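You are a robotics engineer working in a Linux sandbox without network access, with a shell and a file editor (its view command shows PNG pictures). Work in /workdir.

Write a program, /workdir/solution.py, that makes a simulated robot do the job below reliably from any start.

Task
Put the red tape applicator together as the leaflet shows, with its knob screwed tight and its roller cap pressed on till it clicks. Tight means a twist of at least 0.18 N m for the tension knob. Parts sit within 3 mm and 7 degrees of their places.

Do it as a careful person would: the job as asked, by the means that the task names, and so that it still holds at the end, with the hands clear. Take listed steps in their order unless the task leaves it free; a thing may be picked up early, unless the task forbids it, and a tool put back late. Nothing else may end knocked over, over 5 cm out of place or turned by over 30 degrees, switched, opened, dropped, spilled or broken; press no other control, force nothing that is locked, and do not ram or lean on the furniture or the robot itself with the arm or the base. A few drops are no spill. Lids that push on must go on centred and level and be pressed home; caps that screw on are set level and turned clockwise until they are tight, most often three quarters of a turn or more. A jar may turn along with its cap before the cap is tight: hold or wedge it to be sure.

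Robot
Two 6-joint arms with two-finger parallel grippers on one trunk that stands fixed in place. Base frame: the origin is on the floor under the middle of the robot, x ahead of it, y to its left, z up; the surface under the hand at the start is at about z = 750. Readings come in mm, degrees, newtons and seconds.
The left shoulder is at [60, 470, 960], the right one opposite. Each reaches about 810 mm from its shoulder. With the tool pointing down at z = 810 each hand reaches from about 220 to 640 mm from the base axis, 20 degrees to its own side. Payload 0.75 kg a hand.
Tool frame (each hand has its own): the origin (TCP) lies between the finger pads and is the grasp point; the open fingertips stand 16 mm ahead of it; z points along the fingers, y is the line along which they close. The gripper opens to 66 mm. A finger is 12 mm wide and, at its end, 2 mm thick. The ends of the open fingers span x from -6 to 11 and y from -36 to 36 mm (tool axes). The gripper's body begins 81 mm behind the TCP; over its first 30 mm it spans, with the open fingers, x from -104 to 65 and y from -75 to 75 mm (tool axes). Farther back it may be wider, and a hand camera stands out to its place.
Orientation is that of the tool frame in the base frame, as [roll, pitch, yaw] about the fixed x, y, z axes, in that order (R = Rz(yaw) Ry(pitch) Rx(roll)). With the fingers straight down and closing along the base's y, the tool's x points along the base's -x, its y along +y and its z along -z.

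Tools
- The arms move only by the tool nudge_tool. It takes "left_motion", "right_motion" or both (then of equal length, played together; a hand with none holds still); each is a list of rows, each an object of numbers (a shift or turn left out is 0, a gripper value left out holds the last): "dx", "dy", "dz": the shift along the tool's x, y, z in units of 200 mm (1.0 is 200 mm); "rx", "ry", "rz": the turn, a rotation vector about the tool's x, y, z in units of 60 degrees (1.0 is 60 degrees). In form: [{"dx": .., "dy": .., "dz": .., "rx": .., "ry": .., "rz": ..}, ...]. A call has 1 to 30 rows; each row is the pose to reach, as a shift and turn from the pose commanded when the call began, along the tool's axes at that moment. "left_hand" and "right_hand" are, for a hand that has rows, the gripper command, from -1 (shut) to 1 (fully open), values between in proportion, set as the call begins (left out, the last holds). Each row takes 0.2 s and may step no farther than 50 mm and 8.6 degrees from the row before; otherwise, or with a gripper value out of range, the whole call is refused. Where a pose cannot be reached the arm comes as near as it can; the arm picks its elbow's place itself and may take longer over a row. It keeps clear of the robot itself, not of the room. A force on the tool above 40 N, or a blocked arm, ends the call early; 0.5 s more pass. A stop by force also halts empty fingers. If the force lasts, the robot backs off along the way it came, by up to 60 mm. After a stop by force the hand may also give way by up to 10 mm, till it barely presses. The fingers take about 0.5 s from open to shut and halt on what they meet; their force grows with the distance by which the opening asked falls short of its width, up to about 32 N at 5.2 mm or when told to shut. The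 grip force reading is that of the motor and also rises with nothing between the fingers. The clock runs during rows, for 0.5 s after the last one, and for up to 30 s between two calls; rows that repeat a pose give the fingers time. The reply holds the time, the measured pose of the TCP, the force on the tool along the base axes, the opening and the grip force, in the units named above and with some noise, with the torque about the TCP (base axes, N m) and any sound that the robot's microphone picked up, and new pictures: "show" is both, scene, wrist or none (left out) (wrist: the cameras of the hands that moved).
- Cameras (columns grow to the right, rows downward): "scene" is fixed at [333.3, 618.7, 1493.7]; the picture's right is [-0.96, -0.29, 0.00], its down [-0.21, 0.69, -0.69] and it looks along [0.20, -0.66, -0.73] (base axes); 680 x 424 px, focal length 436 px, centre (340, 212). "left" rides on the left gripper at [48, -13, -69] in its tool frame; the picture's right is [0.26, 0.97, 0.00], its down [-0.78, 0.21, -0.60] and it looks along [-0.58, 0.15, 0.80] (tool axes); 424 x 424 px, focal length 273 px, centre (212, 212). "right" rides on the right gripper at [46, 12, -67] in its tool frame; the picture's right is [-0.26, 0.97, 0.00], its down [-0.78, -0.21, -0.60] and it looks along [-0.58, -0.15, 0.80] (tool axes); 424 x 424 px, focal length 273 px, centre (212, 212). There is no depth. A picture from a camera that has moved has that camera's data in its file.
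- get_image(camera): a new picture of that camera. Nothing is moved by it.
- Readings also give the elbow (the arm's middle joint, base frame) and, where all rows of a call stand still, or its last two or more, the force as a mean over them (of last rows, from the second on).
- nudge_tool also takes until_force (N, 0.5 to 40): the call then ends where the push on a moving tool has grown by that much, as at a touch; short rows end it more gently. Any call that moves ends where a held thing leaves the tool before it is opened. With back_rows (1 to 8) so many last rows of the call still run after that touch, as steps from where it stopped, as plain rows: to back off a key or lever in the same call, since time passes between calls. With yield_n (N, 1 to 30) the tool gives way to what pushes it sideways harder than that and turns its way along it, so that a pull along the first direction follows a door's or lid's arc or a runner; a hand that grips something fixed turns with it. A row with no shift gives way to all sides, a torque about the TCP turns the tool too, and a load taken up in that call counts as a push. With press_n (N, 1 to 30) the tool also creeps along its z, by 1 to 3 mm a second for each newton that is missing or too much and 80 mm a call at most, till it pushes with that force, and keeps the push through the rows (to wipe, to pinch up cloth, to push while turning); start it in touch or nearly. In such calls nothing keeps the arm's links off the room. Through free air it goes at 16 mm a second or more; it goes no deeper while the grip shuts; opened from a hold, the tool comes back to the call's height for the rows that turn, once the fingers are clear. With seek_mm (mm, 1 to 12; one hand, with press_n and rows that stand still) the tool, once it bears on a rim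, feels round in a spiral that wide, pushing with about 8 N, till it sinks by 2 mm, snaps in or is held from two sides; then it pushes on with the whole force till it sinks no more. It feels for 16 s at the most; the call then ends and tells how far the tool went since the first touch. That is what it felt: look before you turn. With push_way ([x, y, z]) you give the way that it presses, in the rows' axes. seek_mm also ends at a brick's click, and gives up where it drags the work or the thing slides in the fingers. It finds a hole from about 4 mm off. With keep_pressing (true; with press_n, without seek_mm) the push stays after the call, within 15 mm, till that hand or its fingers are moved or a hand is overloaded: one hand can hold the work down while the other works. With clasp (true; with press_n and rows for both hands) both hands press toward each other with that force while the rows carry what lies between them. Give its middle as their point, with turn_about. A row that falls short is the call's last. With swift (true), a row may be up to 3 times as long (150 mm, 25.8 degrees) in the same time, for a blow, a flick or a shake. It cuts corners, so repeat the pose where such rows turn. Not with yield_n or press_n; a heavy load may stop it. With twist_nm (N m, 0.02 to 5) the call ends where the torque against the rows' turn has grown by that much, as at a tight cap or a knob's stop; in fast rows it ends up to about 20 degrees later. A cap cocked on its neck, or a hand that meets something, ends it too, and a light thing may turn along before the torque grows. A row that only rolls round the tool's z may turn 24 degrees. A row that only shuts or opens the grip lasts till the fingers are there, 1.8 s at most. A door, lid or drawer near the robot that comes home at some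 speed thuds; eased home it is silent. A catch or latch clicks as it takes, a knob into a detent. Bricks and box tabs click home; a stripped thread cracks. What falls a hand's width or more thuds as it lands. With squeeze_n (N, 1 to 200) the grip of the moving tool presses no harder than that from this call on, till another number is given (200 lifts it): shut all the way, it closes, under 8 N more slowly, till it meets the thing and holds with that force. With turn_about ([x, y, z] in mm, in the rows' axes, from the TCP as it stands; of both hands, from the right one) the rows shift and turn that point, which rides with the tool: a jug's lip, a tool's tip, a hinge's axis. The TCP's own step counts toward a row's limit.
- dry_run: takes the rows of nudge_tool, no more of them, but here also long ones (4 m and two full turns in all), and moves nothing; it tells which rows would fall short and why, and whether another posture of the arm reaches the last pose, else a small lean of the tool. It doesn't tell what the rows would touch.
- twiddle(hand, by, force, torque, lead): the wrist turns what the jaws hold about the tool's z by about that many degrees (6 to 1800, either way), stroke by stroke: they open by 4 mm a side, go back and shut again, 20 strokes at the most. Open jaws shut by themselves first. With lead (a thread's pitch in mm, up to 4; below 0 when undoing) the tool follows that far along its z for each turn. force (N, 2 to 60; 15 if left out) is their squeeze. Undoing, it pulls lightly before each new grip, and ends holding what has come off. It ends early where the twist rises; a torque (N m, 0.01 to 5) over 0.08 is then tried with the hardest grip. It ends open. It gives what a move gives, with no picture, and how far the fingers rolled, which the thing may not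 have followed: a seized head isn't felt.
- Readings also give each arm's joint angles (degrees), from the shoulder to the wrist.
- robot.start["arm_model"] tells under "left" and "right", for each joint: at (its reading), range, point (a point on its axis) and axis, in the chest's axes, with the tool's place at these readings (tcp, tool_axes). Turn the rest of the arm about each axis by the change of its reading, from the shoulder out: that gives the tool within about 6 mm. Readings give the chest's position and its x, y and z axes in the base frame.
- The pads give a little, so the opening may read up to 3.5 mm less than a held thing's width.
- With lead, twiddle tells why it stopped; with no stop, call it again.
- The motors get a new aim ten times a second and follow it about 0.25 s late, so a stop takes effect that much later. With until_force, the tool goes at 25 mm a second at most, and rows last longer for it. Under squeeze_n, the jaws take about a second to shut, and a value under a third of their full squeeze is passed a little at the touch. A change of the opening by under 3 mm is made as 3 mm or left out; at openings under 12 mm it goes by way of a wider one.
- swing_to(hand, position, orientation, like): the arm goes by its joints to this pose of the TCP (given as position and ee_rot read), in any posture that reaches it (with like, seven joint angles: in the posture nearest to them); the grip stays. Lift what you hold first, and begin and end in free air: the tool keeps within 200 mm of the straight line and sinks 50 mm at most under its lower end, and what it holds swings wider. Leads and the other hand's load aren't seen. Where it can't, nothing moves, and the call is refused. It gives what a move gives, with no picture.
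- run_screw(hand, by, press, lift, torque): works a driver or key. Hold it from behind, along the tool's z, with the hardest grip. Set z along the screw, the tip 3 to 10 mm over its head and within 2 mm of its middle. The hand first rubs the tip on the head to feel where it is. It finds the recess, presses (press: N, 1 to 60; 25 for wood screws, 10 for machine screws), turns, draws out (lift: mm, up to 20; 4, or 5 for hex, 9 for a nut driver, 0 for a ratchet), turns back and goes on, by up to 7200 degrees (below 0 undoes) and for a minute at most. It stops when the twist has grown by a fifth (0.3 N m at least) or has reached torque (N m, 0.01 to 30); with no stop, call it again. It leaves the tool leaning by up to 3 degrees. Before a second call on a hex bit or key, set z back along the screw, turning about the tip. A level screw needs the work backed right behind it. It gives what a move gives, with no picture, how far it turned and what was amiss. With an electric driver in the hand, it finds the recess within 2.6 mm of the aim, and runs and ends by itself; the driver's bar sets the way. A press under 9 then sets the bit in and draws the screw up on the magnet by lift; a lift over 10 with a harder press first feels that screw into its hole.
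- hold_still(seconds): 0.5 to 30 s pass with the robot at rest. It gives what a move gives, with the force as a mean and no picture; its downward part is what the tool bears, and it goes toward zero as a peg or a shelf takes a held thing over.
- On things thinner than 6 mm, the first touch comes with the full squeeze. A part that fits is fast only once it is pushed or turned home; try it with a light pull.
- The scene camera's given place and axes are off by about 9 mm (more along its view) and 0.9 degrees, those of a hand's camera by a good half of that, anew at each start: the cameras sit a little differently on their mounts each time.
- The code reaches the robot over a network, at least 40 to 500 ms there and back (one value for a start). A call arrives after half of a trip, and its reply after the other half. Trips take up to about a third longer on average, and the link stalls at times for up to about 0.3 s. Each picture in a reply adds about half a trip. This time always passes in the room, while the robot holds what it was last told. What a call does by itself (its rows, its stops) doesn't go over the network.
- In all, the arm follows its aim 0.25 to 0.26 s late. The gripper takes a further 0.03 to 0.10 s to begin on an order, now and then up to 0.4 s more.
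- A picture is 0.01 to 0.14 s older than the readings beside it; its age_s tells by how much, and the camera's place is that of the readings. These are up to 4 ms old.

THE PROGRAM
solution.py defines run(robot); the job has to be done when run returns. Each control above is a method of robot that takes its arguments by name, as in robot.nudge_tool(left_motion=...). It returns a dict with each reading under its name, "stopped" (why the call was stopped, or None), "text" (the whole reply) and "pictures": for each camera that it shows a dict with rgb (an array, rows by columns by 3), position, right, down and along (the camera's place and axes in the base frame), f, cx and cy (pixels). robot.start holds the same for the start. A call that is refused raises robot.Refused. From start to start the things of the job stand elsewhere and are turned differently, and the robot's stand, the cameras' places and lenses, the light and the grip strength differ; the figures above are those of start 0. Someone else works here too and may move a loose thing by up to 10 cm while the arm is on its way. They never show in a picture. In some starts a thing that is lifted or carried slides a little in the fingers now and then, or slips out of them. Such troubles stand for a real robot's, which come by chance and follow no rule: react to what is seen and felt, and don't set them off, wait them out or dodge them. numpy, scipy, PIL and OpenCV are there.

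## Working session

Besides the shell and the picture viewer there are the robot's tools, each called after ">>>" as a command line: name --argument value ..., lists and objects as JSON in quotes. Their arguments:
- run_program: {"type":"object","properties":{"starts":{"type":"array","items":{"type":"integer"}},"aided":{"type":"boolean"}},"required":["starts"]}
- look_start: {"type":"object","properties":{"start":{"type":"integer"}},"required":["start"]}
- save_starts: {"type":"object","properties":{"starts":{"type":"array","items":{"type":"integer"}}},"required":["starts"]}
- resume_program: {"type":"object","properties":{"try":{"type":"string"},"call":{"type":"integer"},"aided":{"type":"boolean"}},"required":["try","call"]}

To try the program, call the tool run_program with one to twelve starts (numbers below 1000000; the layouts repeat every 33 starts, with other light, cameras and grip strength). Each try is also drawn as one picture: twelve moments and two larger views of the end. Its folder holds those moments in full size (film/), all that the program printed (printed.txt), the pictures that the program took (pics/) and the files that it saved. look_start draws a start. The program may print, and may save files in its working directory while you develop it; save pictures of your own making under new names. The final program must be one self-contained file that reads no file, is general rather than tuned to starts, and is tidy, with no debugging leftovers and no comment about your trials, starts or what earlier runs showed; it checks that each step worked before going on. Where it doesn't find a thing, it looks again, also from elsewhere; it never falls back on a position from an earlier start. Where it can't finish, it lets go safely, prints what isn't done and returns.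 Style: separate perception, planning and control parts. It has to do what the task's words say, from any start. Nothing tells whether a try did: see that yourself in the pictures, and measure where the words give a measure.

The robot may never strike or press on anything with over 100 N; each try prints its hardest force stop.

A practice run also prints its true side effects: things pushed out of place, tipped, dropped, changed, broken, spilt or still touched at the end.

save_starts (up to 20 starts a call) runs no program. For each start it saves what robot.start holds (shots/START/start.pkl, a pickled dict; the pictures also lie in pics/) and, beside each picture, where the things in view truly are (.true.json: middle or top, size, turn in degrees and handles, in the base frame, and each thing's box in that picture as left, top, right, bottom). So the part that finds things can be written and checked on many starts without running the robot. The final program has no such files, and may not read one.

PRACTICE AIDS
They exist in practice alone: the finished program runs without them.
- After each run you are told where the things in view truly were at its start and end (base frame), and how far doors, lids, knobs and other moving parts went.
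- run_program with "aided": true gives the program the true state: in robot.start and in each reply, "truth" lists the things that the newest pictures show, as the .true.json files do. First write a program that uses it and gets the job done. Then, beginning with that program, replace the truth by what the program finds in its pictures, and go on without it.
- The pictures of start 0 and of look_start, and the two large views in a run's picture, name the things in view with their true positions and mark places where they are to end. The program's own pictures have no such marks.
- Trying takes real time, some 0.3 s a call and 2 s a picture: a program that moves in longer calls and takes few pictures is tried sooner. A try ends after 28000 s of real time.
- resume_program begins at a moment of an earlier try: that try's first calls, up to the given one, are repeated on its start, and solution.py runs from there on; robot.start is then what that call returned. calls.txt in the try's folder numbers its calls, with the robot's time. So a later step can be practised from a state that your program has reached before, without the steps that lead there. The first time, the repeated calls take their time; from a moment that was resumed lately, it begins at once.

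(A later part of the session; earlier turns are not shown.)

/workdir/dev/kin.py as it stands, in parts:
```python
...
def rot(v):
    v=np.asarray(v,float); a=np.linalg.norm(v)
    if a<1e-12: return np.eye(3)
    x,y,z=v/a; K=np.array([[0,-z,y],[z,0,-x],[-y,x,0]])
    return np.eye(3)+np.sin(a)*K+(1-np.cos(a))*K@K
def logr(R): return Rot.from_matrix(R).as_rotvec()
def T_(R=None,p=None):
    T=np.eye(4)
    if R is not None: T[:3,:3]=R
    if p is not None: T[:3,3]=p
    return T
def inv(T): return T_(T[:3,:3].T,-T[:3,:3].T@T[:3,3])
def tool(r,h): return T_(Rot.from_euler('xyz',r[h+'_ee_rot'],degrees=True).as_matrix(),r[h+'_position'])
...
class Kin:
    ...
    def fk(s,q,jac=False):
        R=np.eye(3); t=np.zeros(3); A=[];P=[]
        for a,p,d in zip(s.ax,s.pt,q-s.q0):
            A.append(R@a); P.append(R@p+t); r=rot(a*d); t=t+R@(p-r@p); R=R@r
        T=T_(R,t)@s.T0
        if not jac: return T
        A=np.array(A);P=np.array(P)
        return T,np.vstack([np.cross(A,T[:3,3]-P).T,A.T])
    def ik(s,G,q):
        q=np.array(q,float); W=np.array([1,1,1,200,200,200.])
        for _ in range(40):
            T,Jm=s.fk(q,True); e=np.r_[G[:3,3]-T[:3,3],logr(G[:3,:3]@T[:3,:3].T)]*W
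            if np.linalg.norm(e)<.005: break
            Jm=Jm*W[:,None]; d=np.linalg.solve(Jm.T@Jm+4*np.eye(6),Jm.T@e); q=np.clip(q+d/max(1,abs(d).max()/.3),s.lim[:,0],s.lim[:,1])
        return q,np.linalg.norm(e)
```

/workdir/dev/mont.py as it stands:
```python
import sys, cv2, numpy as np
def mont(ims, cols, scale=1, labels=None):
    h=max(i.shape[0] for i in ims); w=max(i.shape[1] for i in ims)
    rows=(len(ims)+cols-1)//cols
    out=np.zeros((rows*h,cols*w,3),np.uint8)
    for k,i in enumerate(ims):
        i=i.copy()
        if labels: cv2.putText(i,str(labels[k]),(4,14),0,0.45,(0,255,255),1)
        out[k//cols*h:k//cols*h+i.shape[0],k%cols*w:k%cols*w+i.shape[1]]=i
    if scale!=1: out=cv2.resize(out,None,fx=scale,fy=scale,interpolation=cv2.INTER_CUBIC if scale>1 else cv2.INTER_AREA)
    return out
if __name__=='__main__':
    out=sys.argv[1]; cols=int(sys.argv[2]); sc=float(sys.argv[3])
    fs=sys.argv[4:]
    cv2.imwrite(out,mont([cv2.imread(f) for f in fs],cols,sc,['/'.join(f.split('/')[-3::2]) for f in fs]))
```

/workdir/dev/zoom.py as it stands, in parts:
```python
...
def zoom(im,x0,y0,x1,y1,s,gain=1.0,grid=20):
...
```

```bash
cd /workdir; cat > dev/ex.py <<'E'
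import numpy as np, os, pickle, sys
from kin import *
np.set_printoptions(precision=2,suppress=True,linewidth=170)
def row(A,B):
    D=inv(A)@B
    return dict(zip(('dx','dy','dz','rx','ry','rz'),map(float,np.r_[D[:3,3]/200,np.degrees(logr(D[:3,:3]))/60])))
def lerp(A,B,step=30,deg=7):
    rv=logr(A[:3,:3].T@B[:3,:3]); d=B[:3,3]-A[:3,3]
    n=int(max(1,np.ceil(np.linalg.norm(d)/step),np.ceil(np.degrees(np.linalg.norm(rv))/deg)))
    return [T_(A[:3,:3]@rot(rv*i/n),A[:3,3]+d*i/n) for i in range(1,n+1)]
class B:
    def __init__(s,r):
        s.r=r; s.last=r.start; s.log=[r.start]; s.k={h:Kin(r.start,h) for h in ('left','right')}
        s.cmd={h:T_(down(),np.array(r.start[h+'_position'])+[0,0,8]) for h in s.k}
    def pose(s,h): return tool(s.last,h)
    def q(s,h): return s.k[h].ik(s.pose(h),np.radians(s.last[h+'_joint angles'])[J])[0]
    def send(s,paths,**k):
        s.last=s.r.nudge_tool(**{h+'_motion':[row(s.cmd[h],T) for T in P] for h,P in paths.items()},**k)
        for h,P in paths.items(): s.cmd[h]=P[-1]
        s.last['cmd']=dict(s.cmd); s.log.append(s.last); return s.last
    def goto(s,h,p,R,show='none',step=30,hold=2,**k):
        G=T_(R,p); q,e=s.k[h].ik(G,s.q(h))
        if e>1: print('unreachable',p,e); return
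        P=lerp(s.cmd[h],G,step)+[G]*hold
        while len(P)>30: s.send({h:P[:25]},**k); P=P[25:]
        s.send({h:P},show=show,**k); M=s.pose(h)
        print(len(s.log)-1,h,'t',s.last['t'],'err',M[:3,3]-p,np.degrees(logr(M[:3,:3]@R.T)),s.last['stopped'],s.last[h+'_wrist_force'])
        return s.last
    def save(s): pickle.dump(s.log,open('log.pkl','wb'))
def down(yaw=0,pitch=0,roll=0):
    return Rot.from_euler('z',yaw,degrees=True).as_matrix()@Rot.from_euler('yx',[-pitch,roll],degrees=True).as_matrix()@np.diag([-1.,1,-1])
E
cat > solution.py <<'E'
import sys; sys.path.insert(0,'/workdir/dev')
from ex import *
def run(robot):
    b=B(robot)
    print(robot.dry_run(left_motion=[dict(dx=-3)])['text'])
    for pos in ([380,200,880],[300,330,830]):
        b.goto('left',pos,down(20)); b.goto('right',np.array(pos)*[1,-1,1],down(-20))
        q={h:b.k[h].ik(b.cmd[h],b.q(h))[0] for h in b.k}
        for st in [.3]*10+[-.3]*12+[.1]*14+[0,0,2,-2,2,-2]:
            for h in q: q[h]=q[h]+np.radians(st)*np.array([1,-1,-1,2,2,2])
            b.send({h:[b.k[h].fk(q[h])]*3 for h in q})
    print(b.last['text'])
    b.save()
E
```

```text
(no output)
```

>>> run_program --starts '[3,12]'

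```text
start 3: the program ran to its end; ended at 106 s after 89 calls; force stops 0; side effects: none; picture: runs/006_start3/film.png
truly, at the start (base frame, mm): applicator frame middle [396.0, 24.0, 799.0], turned -90.0 degrees; brake ring middle [250.0, 228.0, 762.0], turned -56.0 degrees; tape hub middle [400.0, 200.0, 784.0], turned -90.0 degrees; parcel tape middle [343.0, 361.0, 782.0], turned 19.0 degrees; pressure collar middle [284.0, 77.0, 762.0], turned -34.0 degrees; press roller middle [358.0, -255.0, 785.0], turned 80.0 degrees; tear bar middle [413.0, -205.0, 792.0], turned -90.0 degrees; palm grip middle [250.0, -196.0, 779.0], turned 77.0 degrees; tension knob middle [513.0, 19.0, 766.0], turned 113.0 degrees; roller cap middle [303.0, -148.0, 765.0], turned -117.0 degrees; slotted holder middle [415.0, -205.0, 768.0], turned -90.0 degrees; applicator board middle [355.0, 30.0, 754.0], turned -90.0 degrees; applicator leaflet middle [686.0, 164.0, 883.0], turned -100.0 degrees; flat cup carton first short base flap middle [714.0, -221.0, 786.0], turned to 0.1 degrees (shut 90.0, open 0.0); marker pen middle [505.0, 525.0, 759.0], turned 7.0 degrees; used tissue carton first short base flap middle [742.0, -207.0, 818.0], turned to -8.8 degrees (shut 90.0, open 0.0)
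truly, at the end (base frame, mm): applicator frame middle [396.0, 24.0, 799.0], turned -90.0 degrees; brake ring middle [250.0, 228.0, 762.0], turned -56.0 degrees; tape hub middle [400.0, 200.0, 784.0], turned -90.0 degrees; parcel tape middle [440.0, 366.0, 782.0], turned 21.0 degrees; press roller middle [358.0, -255.0, 785.0], turned 80.0 degrees; tear bar middle [413.0, -205.0, 792.0], turned -90.0 degrees; tension knob middle [513.0, 19.0, 766.0], turned 113.0 degrees; slotted holder middle [415.0, -205.0, 768.0], turned -90.0 degrees; applicator board middle [355.0, 30.0, 754.0], turned -90.0 degrees; marker pen middle [505.0, 525.0, 759.0], turned 7.0 degrees; new tape roll middle [505.0, 615.0, 774.0], turned -90.0 degrees; applicator leaflet middle [686.0, 164.0, 883.0], turned -100.0 degrees; flat cup carton second long base flap middle [714.0, -256.0, 783.0], turned to 0.0 degrees (shut 90.0, open 0.0); flat sock carton first long base flap middle [711.0, -401.0, 780.0], turned to 0.0 degrees (shut 90.0, open 0.0); flat sock carton second long base flap middle [715.0, -261.0, 777.0], turned to -0.0 degrees (shut 90.0, open 0.0); flat cup carton first short base flap middle [714.0, -221.0, 786.0], turned to 0.1 degrees (shut 90.0, open 0.0)
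truly, parts that move: flat cup carton first short base flap turns from 90 (shut) to 0 (open) degrees: 0.1 at the start, 0.1 to 0.1 on the way, 0.1 at the end; used tissue carton first short base flap turns from 90 (shut) to 0 (open) degrees: -8.8 at the start, -8.8 to -8.8 on the way, -8.8 at the end; flat cup carton second long base flap turns from 90 (shut) to 0 (open) degrees: 0 at the start, 0 to 0 on the way, 0 at the end; flat tea carton first short base flap turns from 90 (shut) to 0 (open) degrees: 0.1 at the start, 0.1 to 0.1 on the way, 0.1 at the end; flat sock carton first long base flap turns from 90 (shut) to 0 (open) degrees: 0 at the start, 0 to 0 on the way, 0 at the end; flat sock carton second long base flap turns from 90 (shut) to 0 (open) degrees: -0 at the start, -0 to -0 on the way, -0 at the end
left hand would fall short: row 1 (row 1: the arm is stretched; short by 440.0 mm and 0.0 degrees; no clear posture reaches the last pose from here)
1 left t 2.0 err [-1.3 -1.3 -2.1] [ 0.25  0.2  -0.7 ] None [-0.5, -0.2, 2.6]
2 right t 4.2 err [-1.1  3.1 -5.8] [-0.62  0.64  0.9 ] None [4.5, 4.7, 0.8]
45 left t 55.2 err [-0.5 -1.  -5.3] [ 0.57  1.06 -0.01] None [5.9, -5.0, -3.4]
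46 right t 57.4 err [-0.7  2.2 -1.4] [-0.45  1.12  0.31] None [6.9, 5.4, -2.9]
t: 106.3
left_position: [297.5, 319.7, 835.9]
left_ee_rot: [-179.6, -1.3, -158.2]
left_wrist_force: [0.1, -2.7, 3.8]
left_mean force: [0.31, -1.79, 3.52]
left_torque: [0.0, 0.09, 0.19]
left_gripper_width: 65.9
left_grasp_force: 0.0
left_joint angles: [31.4, 3.7, 0.0, 133.5, 2.0, 43.4, 51.8]
left_elbow: [126.9, 429.0, 1255.9]
right_position: [298.5, -321.1, 835.1]
right_ee_rot: [179.4, -1.2, 158.3]
right_wrist_force: [0.9, 2.1, 4.0]
right_mean force: [0.88, 1.9, 3.39]
right_torque: [0.0, 0.11, -0.15]
right_gripper_width: 65.9
right_grasp_force: 0.1
right_joint angles: [31.0, 3.7, 0.0, 133.6, 2.0, 42.9, 51.2]
right_elbow: [127.8, -429.1, 1256.2]
left joints allow a turn about the tool's z of: [220.0, -120.0]
right joints allow a turn about the tool's z of: [120.0, -220.0]
chest position: [0.0, -0.0, 959.9]
chest axes: [[1.0, 0.0, 0.0], [0.0, 1.0, 0.0], [0.0, 0.0, 1.0]]

start 12: the program ran to its end; ended at 122 s after 89 calls; force stops 0; side effects: none; picture: runs/006_start12/film.png
truly, at the start (base frame, mm): applicator frame middle [558.0, 52.0, 799.0], turned 87.0 degrees; brake ring middle [463.0, 102.0, 762.0], turned -58.0 degrees; tape hub middle [558.0, 216.0, 784.0], turned -90.0 degrees; parcel tape middle [432.0, 297.0, 782.0], turned 99.0 degrees; pressure collar middle [638.0, 255.0, 762.0], turned 132.0 degrees; press roller middle [644.0, -103.0, 785.0], turned 144.0 degrees; tear bar middle [568.0, -189.0, 792.0], turned -90.0 degrees; palm grip middle [584.0, -275.0, 779.0], turned 4.0 degrees; tension knob middle [448.0, 41.0, 766.0], turned -167.0 degrees; roller cap middle [487.0, -180.0, 765.0], turned -87.0 degrees; slotted holder middle [570.0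, -189.0, 768.0], turned -90.0 degrees; applicator board middle [511.0, 46.0, 754.0], turned -90.0 degrees
truly, at the end (base frame, mm): applicator frame middle [558.0, 52.0, 799.0], turned 87.0 degrees; brake ring middle [463.0, 102.0, 762.0], turned -58.0 degrees; tape hub middle [558.0, 216.0, 784.0], turned -90.0 degrees; parcel tape middle [432.0, 297.0, 782.0], turned 99.0 degrees; pressure collar middle [638.0, 255.0, 762.0], turned 132.0 degrees; press roller middle [644.0, -103.0, 785.0], turned 144.0 degrees; tear bar middle [568.0, -189.0, 792.0], turned -90.0 degrees; palm grip middle [584.0, -275.0, 779.0], turned 4.0 degrees; tension knob middle [448.0, 41.0, 766.0], turned -167.0 degrees; roller cap middle [487.0, -180.0, 765.0], turned -87.0 degrees; slotted holder middle [570.0, -189.0, 768.0], turned -90.0 degrees; applicator board middle [511.0, 46.0, 754.0], turned -90.0 degrees; marker pen middle [655.0, 525.0, 759.0], turned 7.0 degrees
left hand would fall short: row 1 (row 1: the arm is stretched; short by 451.0 mm and 0.0 degrees; no clear posture reaches the last pose from here)
1 left t 2.9 err [ 0.2  0.7 -3.8] [ 0.37  0.45 -1.  ] None [1.6, -2.7, 3.3]
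2 right t 4.8 err [ -1.    1.5 -10.1] [-0.68  1.09  1.01] None [6.2, 6.4, -1.9]
45 left t 63.3 err [-3.4  0.4 -5.9] [ 0.57  1.06 -0.31] None [6.4, -6.1, -3.7]
46 right t 65.7 err [-0.7  0.1 -3.4] [-0.39  0.99  0.4 ] None [4.7, 4.5, -3.7]
t: 121.8
left_position: [294.9, 320.3, 835.6]
left_ee_rot: [-179.4, -1.0, -158.3]
left_wrist_force: [0.6, -1.6, 3.1]
left_mean force: [1.01, -1.89, 3.58]
left_torque: [0.02, 0.11, 0.16]
left_gripper_width: 66.0
left_grasp_force: 0.1
left_joint angles: [31.6, 3.2, 0.0, 134.3, 1.8, 42.7, 51.9]
left_elbow: [125.0, 429.8, 1255.9]
right_position: [297.8, -318.3, 835.5]
right_ee_rot: [179.4, -1.3, 158.4]
right_wrist_force: [0.5, 2.6, 4.2]
right_mean force: [0.15, 1.78, 3.78]
right_torque: [-0.05, 0.14, -0.17]
right_gripper_width: 66.0
right_grasp_force: 0.0
right_joint angles: [31.5, 3.8, 0.0, 133.4, 2.1, 43.1, 51.5]
right_elbow: [128.1, -429.1, 1255.0]
left joints allow a turn about the tool's z of: [220.0, -120.0]
right joints allow a turn about the tool's z of: [120.0, -220.0]
chest position: [-0.1, -0.0, 959.9]
chest axes: [[1.0, 0.0, 0.0], [0.0, 1.0, 0.0], [0.0, 0.0, 1.0]]
```

```bash
cd /workdir; python3 -c "import matplotlib; print(matplotlib.__version__)"; python3 - <<'E'
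import sys; sys.path.insert(0,'/workdir/dev')
from ex import *
for run,h,rng in (('006_start3','left',range(2,45)),('006_start12','right',range(46,89,2))):
  L=pickle.load(open(f'/workdir/runs/{run}/log.pkl','rb'))
  k=Kin(L[0],h)
  for i in rng:
    r=L[i]; q=k.ik(tool(r,h),np.radians(r[h+'_joint angles'])[J])[0]; qc=k.ik(r['cmd'][h],q)[0]
    Jm=k.fk(q,True)[1]; F=np.r_[np.array(r.get(h+'_mean force',r[h+'_wrist_force']))/1000,r[h+'_torque']]
    if i==rng[0]: q0=q; c0=qc; print(run,np.degrees(q))
    print(i,'%.1f'%np.degrees(qc-c0)[0],np.degrees(q-q0),np.degrees(qc-q),Jm.T@F)
E
```

```text
006_start3 [40.42 19.64 99.3  -0.02 61.39 59.69]
2 0.0 [0. 0. 0. 0. 0. 0.] [-0.27 -0.34  0.    0.07  0.03  0.39] [ 0.07 -1.09 -0.42 -0.06  0.24 -0.11]
3 0.3 [-0.07  0.09 -0.07  0.36  0.85  0.45] [ 0.1  -0.73 -0.23  0.32 -0.22  0.54] [-0.05  0.25  1.69 -0.24  0.97 -0.16]
4 0.6 [-0.02  0.09 -0.19  0.97  1.25  1.21] [ 0.35 -1.03 -0.41  0.3  -0.02  0.39] [-0.23  0.93  1.85 -0.36  0.84 -0.18]
5 0.9 [ 0.32  0.06 -0.46  1.57  2.04  1.67] [ 0.31 -1.31 -0.44  0.3  -0.21  0.52] [-0.04  1.61  2.12 -0.29  0.67 -0.18]
6 1.2 [ 0.71  0.02 -0.61  2.2   2.28  2.18] [ 0.22 -1.57 -0.58  0.27  0.15  0.62] [-0.1   1.98  1.55 -0.3   0.12 -0.18]
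7 1.5 [ 0.85  0.03 -1.1   3.16  3.29  2.6 ] [ 0.38 -1.87 -0.39 -0.08 -0.26  0.79] [-0.33  2.22  1.26 -0.41 -0.19 -0.17]
8 1.8 [ 1.22 -0.3  -1.29  3.28  3.59  3.34] [ 0.31 -1.84 -0.5   0.39  0.04  0.65] [-0.29  2.11  1.04 -0.37 -0.33 -0.17]
9 2.1 [ 1.4  -0.64 -1.73  4.22  4.42  3.67] [ 0.43 -1.81 -0.36  0.05 -0.18  0.92] [-0.31  1.73  0.47 -0.38 -0.43 -0.15]
10 2.4 [ 1.83 -0.81 -2.03  4.7   5.12  4.53] [ 0.3  -1.94 -0.37  0.17 -0.29  0.66] [-0.27  2.26  1.31 -0.4  -0.19 -0.16]
11 2.7 [ 2.05 -1.21 -2.21  5.5   5.52  5.27] [ 0.38 -1.84 -0.48 -0.03 -0.09  0.52] [-0.22  2.06  1.21 -0.23 -0.16 -0.14]
12 3.0 [ 2.42 -1.49 -2.52  5.87  6.3   5.95] [ 0.31 -1.85 -0.48  0.21 -0.26  0.44] [-0.28  2.07  1.09 -0.4  -0.33 -0.17]
13 2.7 [ 2.38 -1.52 -2.54  5.49  5.88  5.86] [ 0.05 -1.53 -0.16 -0.02 -0.45 -0.06] [-0.15  1.05  0.25  0.07 -0.23  0.11]
14 2.4 [ 2.43 -1.52 -2.54  4.9   4.93  5.44] [-0.3  -1.22  0.15 -0.03 -0.1  -0.24] [ 0.11 -0.21 -1.21  0.3  -0.81  0.14]
15 2.1 [ 1.94 -1.51 -2.53  4.48  4.8   4.62] [-0.11 -0.94  0.43 -0.21 -0.57 -0.02] [ 0.24 -0.76 -0.55  0.38  0.05  0.2 ]
16 1.8 [ 1.68 -1.51 -1.95  3.79  3.53  3.99] [-0.15 -0.63  0.15 -0.12  0.1   0.01] [ 0.05 -1.36 -1.48  0.31 -0.33  0.19]
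17 1.5 [ 1.28 -1.11 -1.93  3.4   3.42  3.43] [-0.05 -0.73  0.43 -0.33 -0.39 -0.03] [ 0.18 -1.06 -0.5   0.27  0.22  0.16]
18 1.2 [ 1.08 -0.91 -1.56  2.61  2.75  2.94] [-0.15 -0.63  0.36 -0.14 -0.32 -0.14] [ 0.13 -1.51 -1.27  0.33 -0.12  0.21]
19 0.9 [ 0.81 -0.74 -1.    2.02  1.77  1.99] [-0.18 -0.51  0.1  -0.15  0.06  0.2 ] [ 0.18 -1.44 -1.16  0.28 -0.08  0.15]
20 0.6 [ 0.49 -0.36 -0.97  1.71  1.7   1.41] [-0.16 -0.58  0.37 -0.44 -0.47  0.19] [ 0.15 -1.31 -0.78  0.3   0.1   0.16]
21 0.3 [ 0.37 -0.18 -0.59  0.91  0.99  1.14] [-0.34 -0.46  0.3  -0.24 -0.36 -0.14] [ 0.29 -1.55 -1.47  0.29 -0.27  0.13]
22 0.0 [ 0.05  0.2  -0.3   0.2   0.2   0.75] [-0.32 -0.55  0.31 -0.13 -0.17 -0.36] [ 0.41 -1.63 -1.4   0.39 -0.19  0.17]
23 -0.3 [-0.31  0.56 -0.08 -0.29 -0.04 -0.07] [-0.26 -0.6   0.39 -0.24 -0.52 -0.14] [ 0.2  -1.31 -0.77  0.32  0.    0.2 ]
24 -0.6 [-0.5   0.78  0.44 -1.02 -0.94 -0.79] [-0.37 -0.53  0.17 -0.11 -0.23 -0.02] [ 0.41 -1.39 -1.31  0.25 -0.22  0.14]
25 -0.5 [-0.51  0.77  0.5  -1.02 -0.99 -0.8 ] [-0.26 -0.61 -0.    0.09  0.02  0.19] [ 0.12 -0.89 -0.81  0.04 -0.23  0.03]
26 -0.4 [-0.51  0.76  0.53 -1.   -0.64 -0.61] [-0.16 -0.7  -0.12  0.27 -0.13  0.2 ] [ 0.04 -0.03  0.49 -0.08  0.25 -0.13]
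27 -0.3 [-0.52  0.77  0.52 -0.7  -0.49 -0.67] [-0.05 -0.82 -0.22  0.17 -0.08  0.47] [ 0.17  0.09  0.15 -0.17  0.   -0.2 ]
28 -0.2 [-0.5   0.79  0.48 -0.52 -0.14 -0.64] [ 0.03 -0.94 -0.27  0.19 -0.23  0.64] [-0.02  0.46  1.34 -0.21  0.65 -0.14]
29 -0.1 [-0.52  0.81  0.47 -0.2  -0.21 -0.43] [ 0.15 -1.05 -0.36  0.07  0.04  0.63] [-0.03  0.75  1.24 -0.18  0.6  -0.12]
30 -0.0 [-0.48  0.79  0.47 -0.29 -0.25 -0.14] [ 0.21 -1.14 -0.47  0.36  0.28  0.54] [-0.22  0.52  0.48 -0.32  0.17 -0.15]
31 0.1 [-0.52  0.82  0.39  0.45  0.29 -0.25] [ 0.35 -1.27 -0.49 -0.17 -0.06  0.84] [-0.03  1.41  2.09 -0.23  0.74 -0.16]
32 0.2 [-0.5   0.82  0.34  0.45  0.34 -0.13] [ 0.43 -1.37 -0.54  0.02  0.09  0.93] [-0.35  1.35  1.73 -0.37  0.52 -0.17]
33 0.3 [-0.39  0.8   0.21  0.71  0.73  0.25] [ 0.42 -1.45 -0.5  -0.03 -0.1   0.74] [-0.18  1.72  2.21 -0.29  0.66 -0.16]
34 0.4 [-0.2   0.74  0.16  0.66  0.92  0.56] [ 0.33 -1.48 -0.56  0.21 -0.09  0.64] [-0.26  1.68  1.64 -0.31  0.31 -0.17]
35 0.5 [-0.06  0.73  0.12  0.89  0.84  0.99] [ 0.29 -1.58 -0.62  0.18  0.2   0.41] [-0.13  1.49  0.15 -0.26 -0.5  -0.15]
36 0.6 [0.1  0.65 0.12 0.9  0.91 1.15] [ 0.23 -1.6  -0.72  0.37  0.32  0.44] [-0.16  1.75  0.35 -0.32 -0.62 -0.19]
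37 0.7 [0.18 0.67 0.02 1.51 1.28 1.23] [ 0.25 -1.71 -0.72 -0.03  0.15  0.56] [-0.2   2.06  1.47 -0.25  0.02 -0.11]
38 0.8 [ 0.22  0.65 -0.14  1.51  1.46  1.38] [ 0.31 -1.79 -0.65  0.16  0.17  0.62] [-0.14  2.24  1.55 -0.31  0.01 -0.19]
39 0.8 [ 0.25  0.58 -0.1   1.47  1.35  1.43] [ 0.28 -1.72 -0.7   0.21  0.28  0.57] [-0.07  2.03  1.16 -0.28 -0.16 -0.2 ]
40 0.8 [ 0.27  0.56 -0.16  1.47  1.43  1.45] [ 0.26 -1.71 -0.64  0.21  0.2   0.54] [-0.19  1.98  1.04 -0.33 -0.2  -0.18]
41 2.8 [ 2.37 -1.36 -1.89  5.52  5.1   5.57] [ 0.16 -1.78 -0.9   0.16  0.53  0.42] [-0.1   2.25  1.29 -0.32 -0.23 -0.18]
42 0.8 [ 0.8  -0.52 -1.18  1.82  1.86  2.18] [-0.27 -0.63  0.38 -0.15 -0.23 -0.18] [ 0.09 -1.39 -1.18  0.27 -0.09  0.17]
43 2.8 [ 2.5  -1.42 -2.13  5.71  5.7   5.45] [ 0.03 -1.73 -0.67 -0.03 -0.07  0.54] [-0.    2.17  1.4  -0.3  -0.13 -0.17]
44 0.8 [ 0.99 -0.64 -1.2   1.67  2.04  2.64] [-0.46 -0.51  0.4   0.   -0.41 -0.65] [ 0.14 -1.43 -1.26  0.33 -0.17  0.21]
006_start12 [ 30.21   4.97 134.29   0.29  41.82  49.54]
46 0.0 [0. 0. 0. 0. 0. 0.] [ 0.02 -1.04  0.47 -0.24 -0.49  0.61] [ 0.25  0.13 -2.32  0.17 -1.34  0.07]
48 0.6 [ 0.32 -0.55 -0.02  0.71  0.8   1.19] [ 0.31 -1.09 -0.1   0.25 -0.09  0.62] [-0.23  1.37  0.45 -0.38 -0.45 -0.18]
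50 1.2 [ 0.85 -1.03 -0.5   2.23  1.89  2.02] [ 0.38 -1.21 -0.23 -0.07  0.02  0.99] [-0.2   1.61  1.1  -0.37 -0.16 -0.17]
52 1.8 [ 1.65 -1.76 -1.19  3.59  3.31  3.61] [ 0.17 -1.08 -0.14 -0.23 -0.19  0.59] [-0.22  1.41  0.94 -0.13 -0.2  -0.01]
54 2.4 [ 2.05 -2.24 -1.83  4.63  4.65  4.55] [ 0.37 -1.19 -0.1  -0.07 -0.34  0.86] [-0.17  1.33  0.98 -0.37 -0.18 -0.17]
56 3.0 [ 2.55 -2.66 -2.28  5.76  5.62  5.64] [ 0.47 -1.38 -0.25 -0.   -0.11  0.96] [-0.31  1.59  1.06 -0.51 -0.25 -0.19]
58 2.4 [ 2.58 -2.78 -2.21  4.77  4.65  5.23] [-0.15 -0.65  0.29 -0.21 -0.34  0.18] [ 0.   -0.36 -1.13  0.3  -0.38  0.19]
60 1.8 [ 2.07 -2.68 -1.66  3.66  3.51  3.93] [-0.24 -0.16  0.33 -0.3  -0.4   0.28] [ 0.23 -1.   -1.09  0.38 -0.09  0.15]
62 1.2 [ 1.53 -1.91 -1.14  2.45  2.01  2.69] [-0.31 -0.33  0.42 -0.29 -0.1   0.32] [ 0.32 -1.18 -1.15  0.44 -0.06  0.18]
64 0.6 [ 0.96 -1.15 -0.57  0.83  0.72  2.06] [-0.34 -0.49  0.44  0.14 -0.01 -0.25] [ 0.14 -1.07 -0.96  0.32  0.01  0.18]
66 0.0 [ 0.2  -0.61  0.08  0.3  -0.48  0.18] [-0.18 -0.42  0.39 -0.54 -0.01  0.43] [ 0.37 -1.1  -0.98  0.28 -0.05  0.1 ]
68 -0.6 [-0.21  0.05  0.56 -1.1  -1.49 -0.47] [-0.37 -0.49  0.51 -0.34 -0.2  -0.13] [ 0.24 -1.1  -1.16  0.34 -0.13  0.17]
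70 -0.4 [-0.22  0.02  0.61 -1.08 -1.36 -0.5 ] [-0.15 -0.66  0.26  0.04  0.08  0.3 ] [ 0.07 -0.41 -1.54  0.01 -0.83  0.  ]
72 -0.2 [-0.21  0.05  0.63 -0.36 -0.88 -0.24] [ 0.04 -0.89  0.05 -0.28 -0.01  0.45] [-0.11  0.24 -0.18  0.01 -0.35  0.04]
74 -0.0 [-0.21  0.05  0.6  -0.22 -0.64 -0.05] [ 0.23 -1.09 -0.13 -0.02  0.15  0.65] [-0.08  1.01 -0.32 -0.32 -0.67 -0.2 ]
76 0.2 [-0.05 -0.14  0.53 -0.18 -0.24  0.58] [ 0.28 -1.09 -0.26  0.34  0.15  0.43] [-0.15  1.3   0.58 -0.32 -0.3  -0.18]
78 0.4 [ 0.13 -0.26  0.36  0.73  0.28  0.68] [ 0.29 -1.18 -0.28 -0.17  0.03  0.72] [-0.17  1.39  1.41 -0.29  0.13 -0.14]
80 0.6 [ 0.38 -0.48  0.26  0.64  0.67  1.1 ] [ 0.24 -1.16 -0.38  0.32  0.04  0.71] [-0.22  1.6   1.17 -0.38 -0.1  -0.19]
82 0.8 [ 0.51 -0.61 -0.18  1.61  1.23  1.52] [ 0.31 -1.23 -0.14 -0.25 -0.12  0.69] [-0.04  1.25  0.2  -0.13 -0.32 -0.07]
84 0.8 [ 0.59 -0.63 -0.24  1.5   1.24  1.68] [ 0.23 -1.21 -0.08 -0.14 -0.13  0.52] [-0.01  1.02 -0.03 -0.06 -0.37 -0.03]
86 0.8 [ 0.91 -1.43 -0.69  2.08  1.17  1.51] [-0.09 -0.41  0.37 -0.72 -0.05  0.7 ] [ 0.18 -1.03 -1.08  0.39 -0.05  0.2 ]
88 0.8 [ 1.31 -1.16 -0.91  1.81  1.33  2.  ] [-0.49 -0.68  0.58 -0.45 -0.22  0.2 ] [ 0.23 -1.05 -1.06  0.36 -0.06  0.17]Traceback (most recent call last):
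  File "<string>", line 1, in <module>
    import matplotlib; print(matplotlib.__version__)
    ^^^^^^^^^^^^^^^^^
ModuleNotFoundError: No module named 'matplotlib'
```

```bash
cd /workdir; cat > solution.py <<'E'
import sys; sys.path.insert(0,'/workdir/dev')
from ex import *
import builtins
def run(robot):
    sys.stdout=open('out.txt','w')
    b=B(robot); rng=np.random.default_rng(1)
    T={t['name']:t for t in robot.start['truth']}
    F=np.array(T['applicator frame']['centre'])
    for h,o,sg in (('left','right',1),('right','left',-1)):
        b.goto(o,[300,-420*sg,1000],down(0))
        b.goto(h,[330,F[1]+150*sg,1000],down(0))
        n=0
        while n<18:
            R=down(0,rng.uniform(-10,40),rng.uniform(-25,25))@rot([0,0,np.radians(rng.uniform(-110,110))])
            d=R@(np.array([-.33,0,.94])+rng.normal(0,.07,3)); p=F-d*rng.uniform(170,290)-R@[48,0,-69]
            q,e=b.k[h].ik(T_(R,p),b.q(h))
            if e>.1 or p[2]<880 or q[2]<.3 or p[0]>520 or abs(q[5])>2.9: continue
            if any(b.k[h].ik(X,q)[1]>.1 for X in lerp(b.cmd[h],T_(R,p),60,20)): continue
            b.goto(h,p,R,show='wrist',step=40); n+=1
        b.goto(h,[300,F[1]+130*sg,900],down(0))
        for g in (.6,.2,-.2,-.6,-1,1):
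            b.send({h:[b.cmd[h]]*5},show='wrist',**{h+'_hand':g})
        b.goto(h,[300,F[1]+130*sg,980],down(0))
    b.save()
E
```

```text
(no output)
```

>>> run_program --starts '[3,24,13]' --aided true

```text
start 3: the program ran to its end; ended at 166 s after 56 calls; force stops 0; side effects: none; picture: runs/007_start3/film.png
truly, at the start (base frame, mm): applicator frame middle [396.0, 24.0, 799.0], turned -90.0 degrees; brake ring middle [250.0, 228.0, 762.0], turned -56.0 degrees; tape hub middle [400.0, 200.0, 784.0], turned -90.0 degrees; parcel tape middle [343.0, 361.0, 782.0], turned 19.0 degrees; pressure collar middle [284.0, 77.0, 762.0], turned -34.0 degrees; press roller middle [358.0, -255.0, 785.0], turned 80.0 degrees; tear bar middle [413.0, -205.0, 792.0], turned -90.0 degrees; palm grip middle [250.0, -196.0, 779.0], turned 77.0 degrees; tension knob middle [513.0, 19.0, 766.0], turned 113.0 degrees; roller cap middle [303.0, -148.0, 765.0], turned -117.0 degrees; slotted holder middle [415.0, -205.0, 768.0], turned -90.0 degrees; applicator board middle [355.0, 30.0, 754.0], turned -90.0 degrees; applicator leaflet middle [686.0, 164.0, 883.0], turned -100.0 degrees; flat cup carton first short base flap middle [714.0, -221.0, 786.0], turned to 0.1 degrees (shut 90.0, open 0.0); marker pen middle [505.0, 525.0, 759.0], turned 7.0 degrees; used tissue carton first short base flap middle [742.0, -207.0, 818.0], turned to -8.8 degrees (shut 90.0, open 0.0)
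truly, at the end (base frame, mm): applicator frame middle [396.0, 24.0, 799.0], turned -90.0 degrees; brake ring middle [250.0, 228.0, 762.0], turned -56.0 degrees; tape hub middle [400.0, 200.0, 784.0], turned -90.0 degrees; parcel tape middle [343.0, 361.0, 782.0], turned 19.0 degrees; pressure collar middle [284.0, 77.0, 762.0], turned -34.0 degrees; press roller middle [358.0, -255.0, 785.0], turned 80.0 degrees; tear bar middle [413.0, -205.0, 792.0], turned -90.0 degrees; palm grip middle [250.0, -196.0, 779.0], turned 77.0 degrees; tension knob middle [513.0, 19.0, 766.0], turned 113.0 degrees; roller cap middle [303.0, -148.0, 765.0], turned -117.0 degrees; slotted holder middle [415.0, -205.0, 768.0], turned -90.0 degrees; applicator board middle [355.0, 30.0, 754.0], turned -90.0 degrees; marker pen middle [505.0, 525.0, 759.0], turned 7.0 degrees
truly, parts that move: flat cup carton first short base flap turns from 90 (shut) to 0 (open) degrees: 0.1 at the start, 0.1 to 0.1 on the way, 0.1 at the end; used tissue carton first short base flap turns from 90 (shut) to 0 (open) degrees: -8.8 at the start, -8.8 to -8.8 on the way, -8.8 at the end; flat tea carton first short base flap turns from 90 (shut) to 0 (open) degrees: 0.1 at the start, 0.1 to 0.1 on the way, 0.1 at the end; flat biscuit carton first short base flap turns from 90 (shut) to 0 (open) degrees: 0.1 at the start, 0.1 to 0.1 on the way, 0.1 at the end; flat sock carton first short base flap turns from 90 (shut) to 0 (open) degrees: 0 at the start, 0 to 0 on the way, 0 at the end

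start 24: the program ran to its end; ended at 175 s after 56 calls; force stops 0; side effects: none; picture: runs/007_start24/film.png
truly, at the start (base frame, mm): applicator frame middle [383.0, -21.0, 799.0], turned -1.0 degrees; brake ring middle [345.0, 159.0, 762.0], turned -114.0 degrees; tape hub middle [458.0, 109.0, 784.0], turned 11.0 degrees; parcel tape middle [352.0, 360.0, 782.0], turned -39.0 degrees; pressure collar middle [612.0, 44.0, 762.0], turned -98.0 degrees; press roller middle [485.0, -272.0, 785.0], turned -109.0 degrees; tear bar middle [511.0, -203.0, 792.0], turned -91.0 degrees; palm grip middle [385.0, -172.0, 779.0], turned -77.0 degrees; tension knob middle [586.0, 95.0, 766.0], turned -72.0 degrees; roller cap middle [335.0, -123.0, 765.0], turned 33.0 degrees; slotted holder middle [513.0, -203.0, 768.0], turned -91.0 degrees; applicator board middle [456.0, 32.0, 754.0], turned -91.0 degrees
truly, at the end (base frame, mm): applicator frame middle [383.0, -21.0, 799.0], turned -1.0 degrees; brake ring middle [345.0, 159.0, 762.0], turned -114.0 degrees; tape hub middle [458.0, 109.0, 784.0], turned 11.0 degrees; parcel tape middle [352.0, 360.0, 782.0], turned -39.0 degrees; pressure collar middle [612.0, 44.0, 762.0], turned -98.0 degrees; press roller middle [485.0, -272.0, 785.0], turned -109.0 degrees; tear bar middle [511.0, -203.0, 792.0], turned -91.0 degrees; palm grip middle [385.0, -172.0, 779.0], turned -77.0 degrees; tension knob middle [586.0, 95.0, 766.0], turned -72.0 degrees; roller cap middle [335.0, -123.0, 765.0], turned 33.0 degrees; slotted holder middle [513.0, -203.0, 768.0], turned -91.0 degrees; applicator board middle [456.0, 32.0, 754.0], turned -91.0 degrees; marker pen middle [605.0, 525.0,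 759.0], turned 7.0 degrees; new tape roll middle [605.0, 615.0, 774.0], turned -90.0 degrees

start 13: the program ran to its end; ended at 158 s after 56 calls; force stops 0; side effects: none; picture: runs/007_start13/film.png
truly, at the start (base frame, mm): applicator frame middle [407.0, -66.0, 799.0], turned -2.0 degrees; brake ring middle [583.0, 91.0, 762.0], turned -165.0 degrees; tape hub middle [336.0, 83.0, 784.0], turned -148.0 degrees; parcel tape middle [491.0, 204.0, 782.0], turned 159.0 degrees; pressure collar middle [601.0, 34.0, 762.0], turned 178.0 degrees; press roller middle [377.0, -359.0, 785.0], turned 83.0 degrees; tear bar middle [510.0, -326.0, 792.0], turned -90.0 degrees; palm grip middle [438.0, -346.0, 779.0], turned -32.0 degrees; tension knob middle [582.0, -46.0, 766.0], turned -178.0 degrees; roller cap middle [324.0, -249.0, 765.0], turned -132.0 degrees; applicator board middle [452.0, -91.0, 754.0], turned -90.0 degrees; slotted holder middle [511.0, -326.0, 768.0], turned -90.0 degrees
truly, at the end (base frame, mm): applicator frame middle [407.0, -66.0, 799.0], turned -2.0 degrees; brake ring middle [583.0, 91.0, 762.0], turned -165.0 degrees; tape hub middle [336.0, 83.0, 784.0], turned -148.0 degrees; parcel tape middle [491.0, 204.0, 782.0], turned 159.0 degrees; pressure collar middle [601.0, 34.0, 762.0], turned 178.0 degrees; press roller middle [377.0, -359.0, 785.0], turned 83.0 degrees; tear bar middle [510.0, -326.0, 792.0], turned -90.0 degrees; palm grip middle [438.0, -346.0, 779.0], turned -32.0 degrees; tension knob middle [582.0, -46.0, 766.0], turned -178.0 degrees; roller cap middle [324.0, -249.0, 765.0], turned -132.0 degrees; applicator board middle [452.0, -91.0, 754.0], turned -90.0 degrees;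 slotted holder middle [511.0, -326.0, 768.0], turned -90.0 degrees; new tape roll middle [605.0, 515.0, 774.0], turned -90.0 degrees; marker pen middle [605.0, 425.0, 759.0], turned 7.0 degrees
```

```bash
cd /workdir; python3 dev/mont.py v/a.png 8 0.56 $(ls runs/007_start24/pics/*_{left,right}.png | grep -v 000_)
```

```text
(no output)
```

View /workdir/v/a.png

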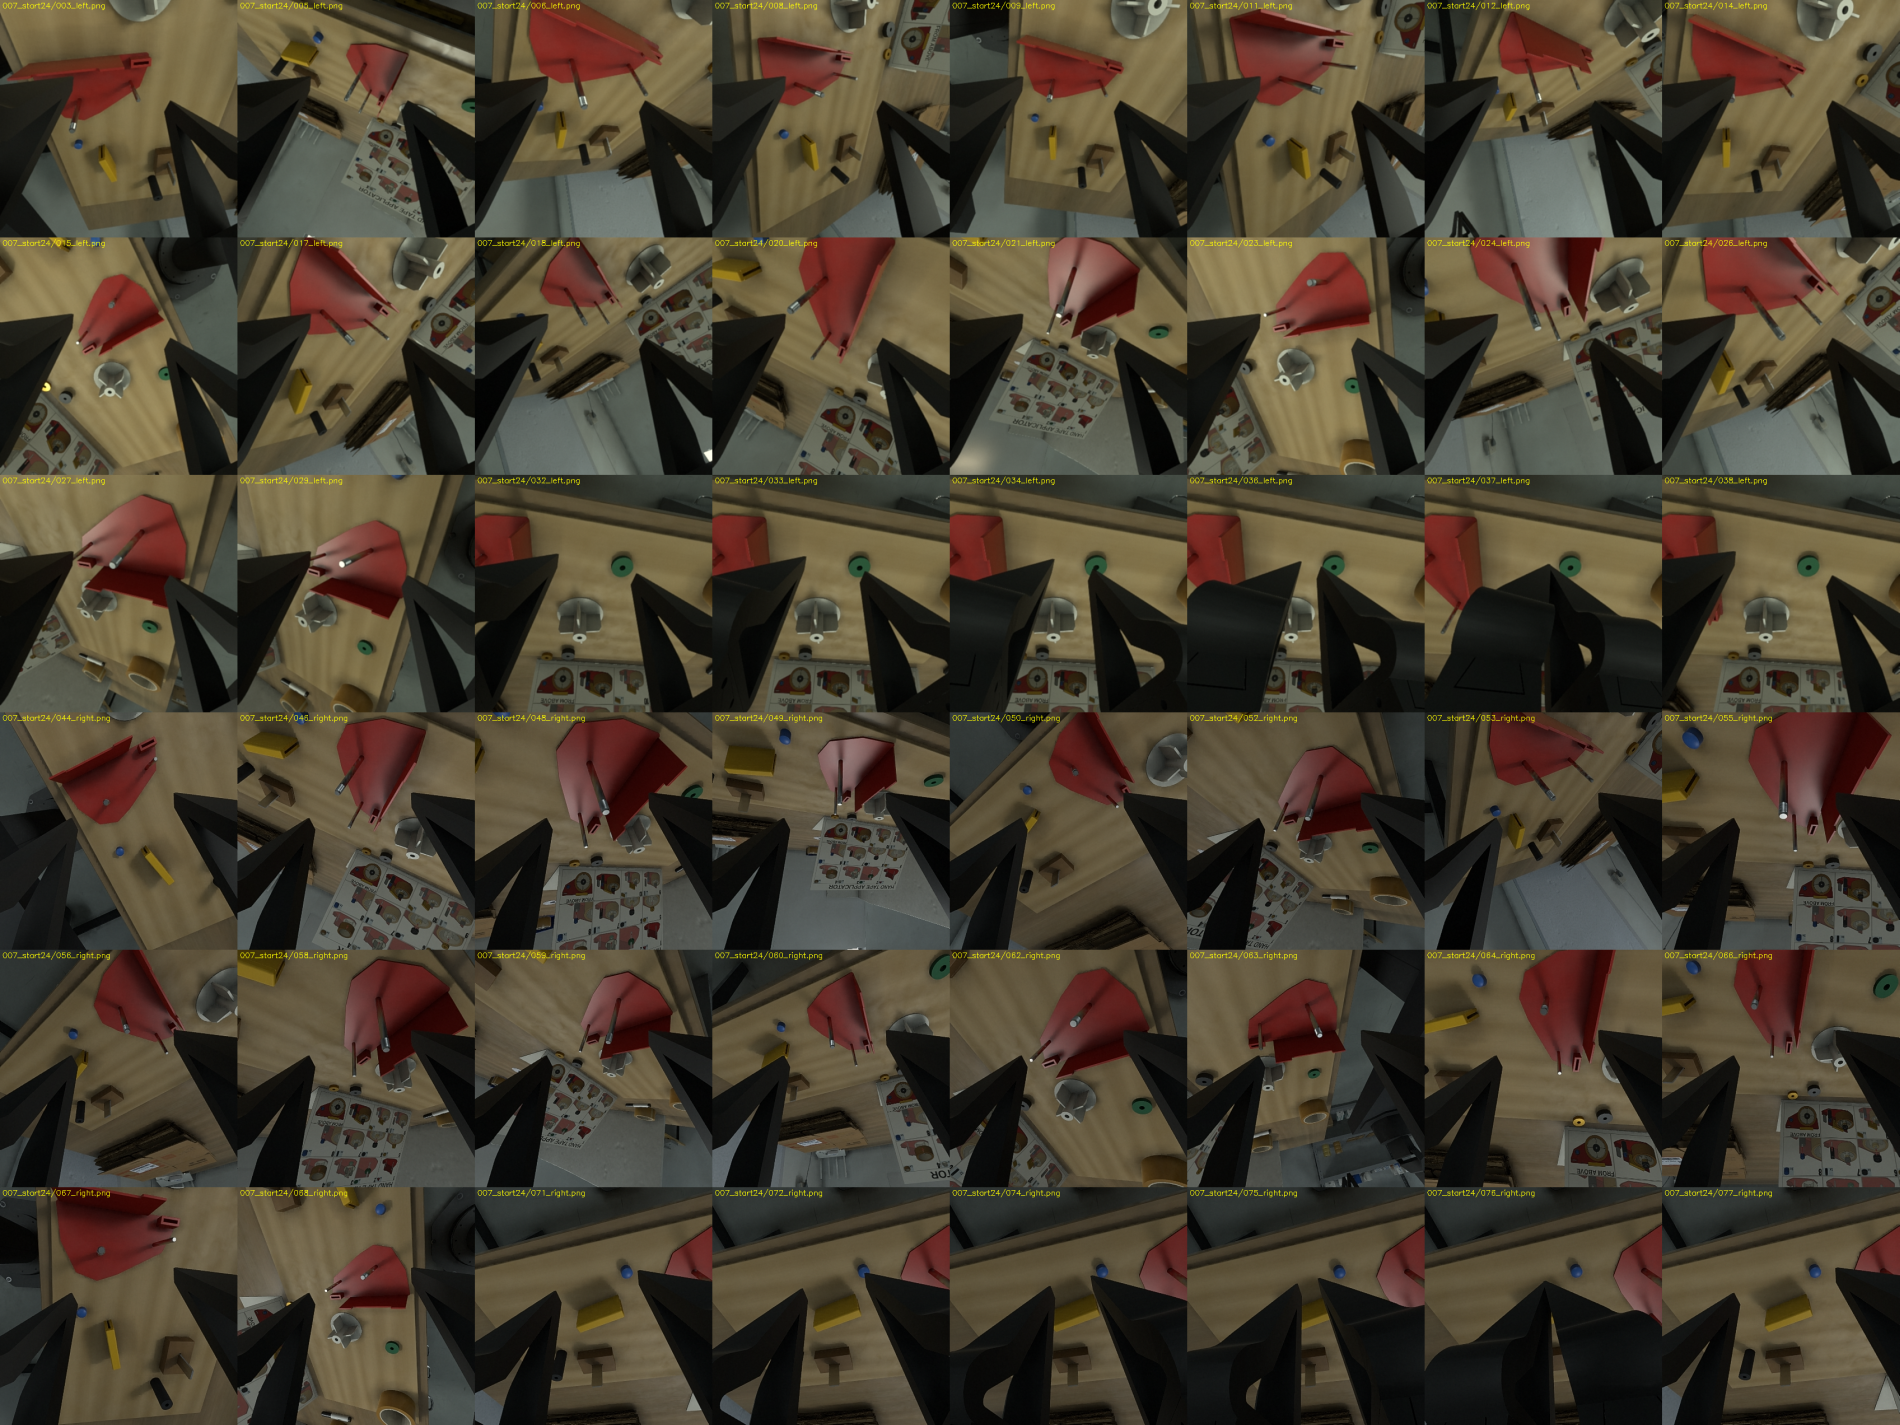

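```bash
cd /workdir; python3 - <<'E'
import sys; sys.path.insert(0,'dev')
from mont import *; from zoom import zoom
import pickle
L=pickle.load(open('runs/007_start24/log.pkl','rb'))
ims=[]
for i,r in enumerate(L):
    if 21<=i<=28 and 'left' in r['pictures']:
        print(i,r['left_gripper_width']); ims.append(r['pictures']['left']['rgb'][:,:,::-1].copy())
def z(i): 
    c=(255*np.clip(i/255.*2.2,0,1)**0.7).astype(np.uint8); return zoom(c,0,110,424,424,2,1)
cv2.imwrite('v/a.png',mont([z(ims[i]) for i in (5,0,2,4)],2))
E
```

```text
22 53.0
23 40.0
24 26.0
25 13.0
26 0.0
27 65.9
```

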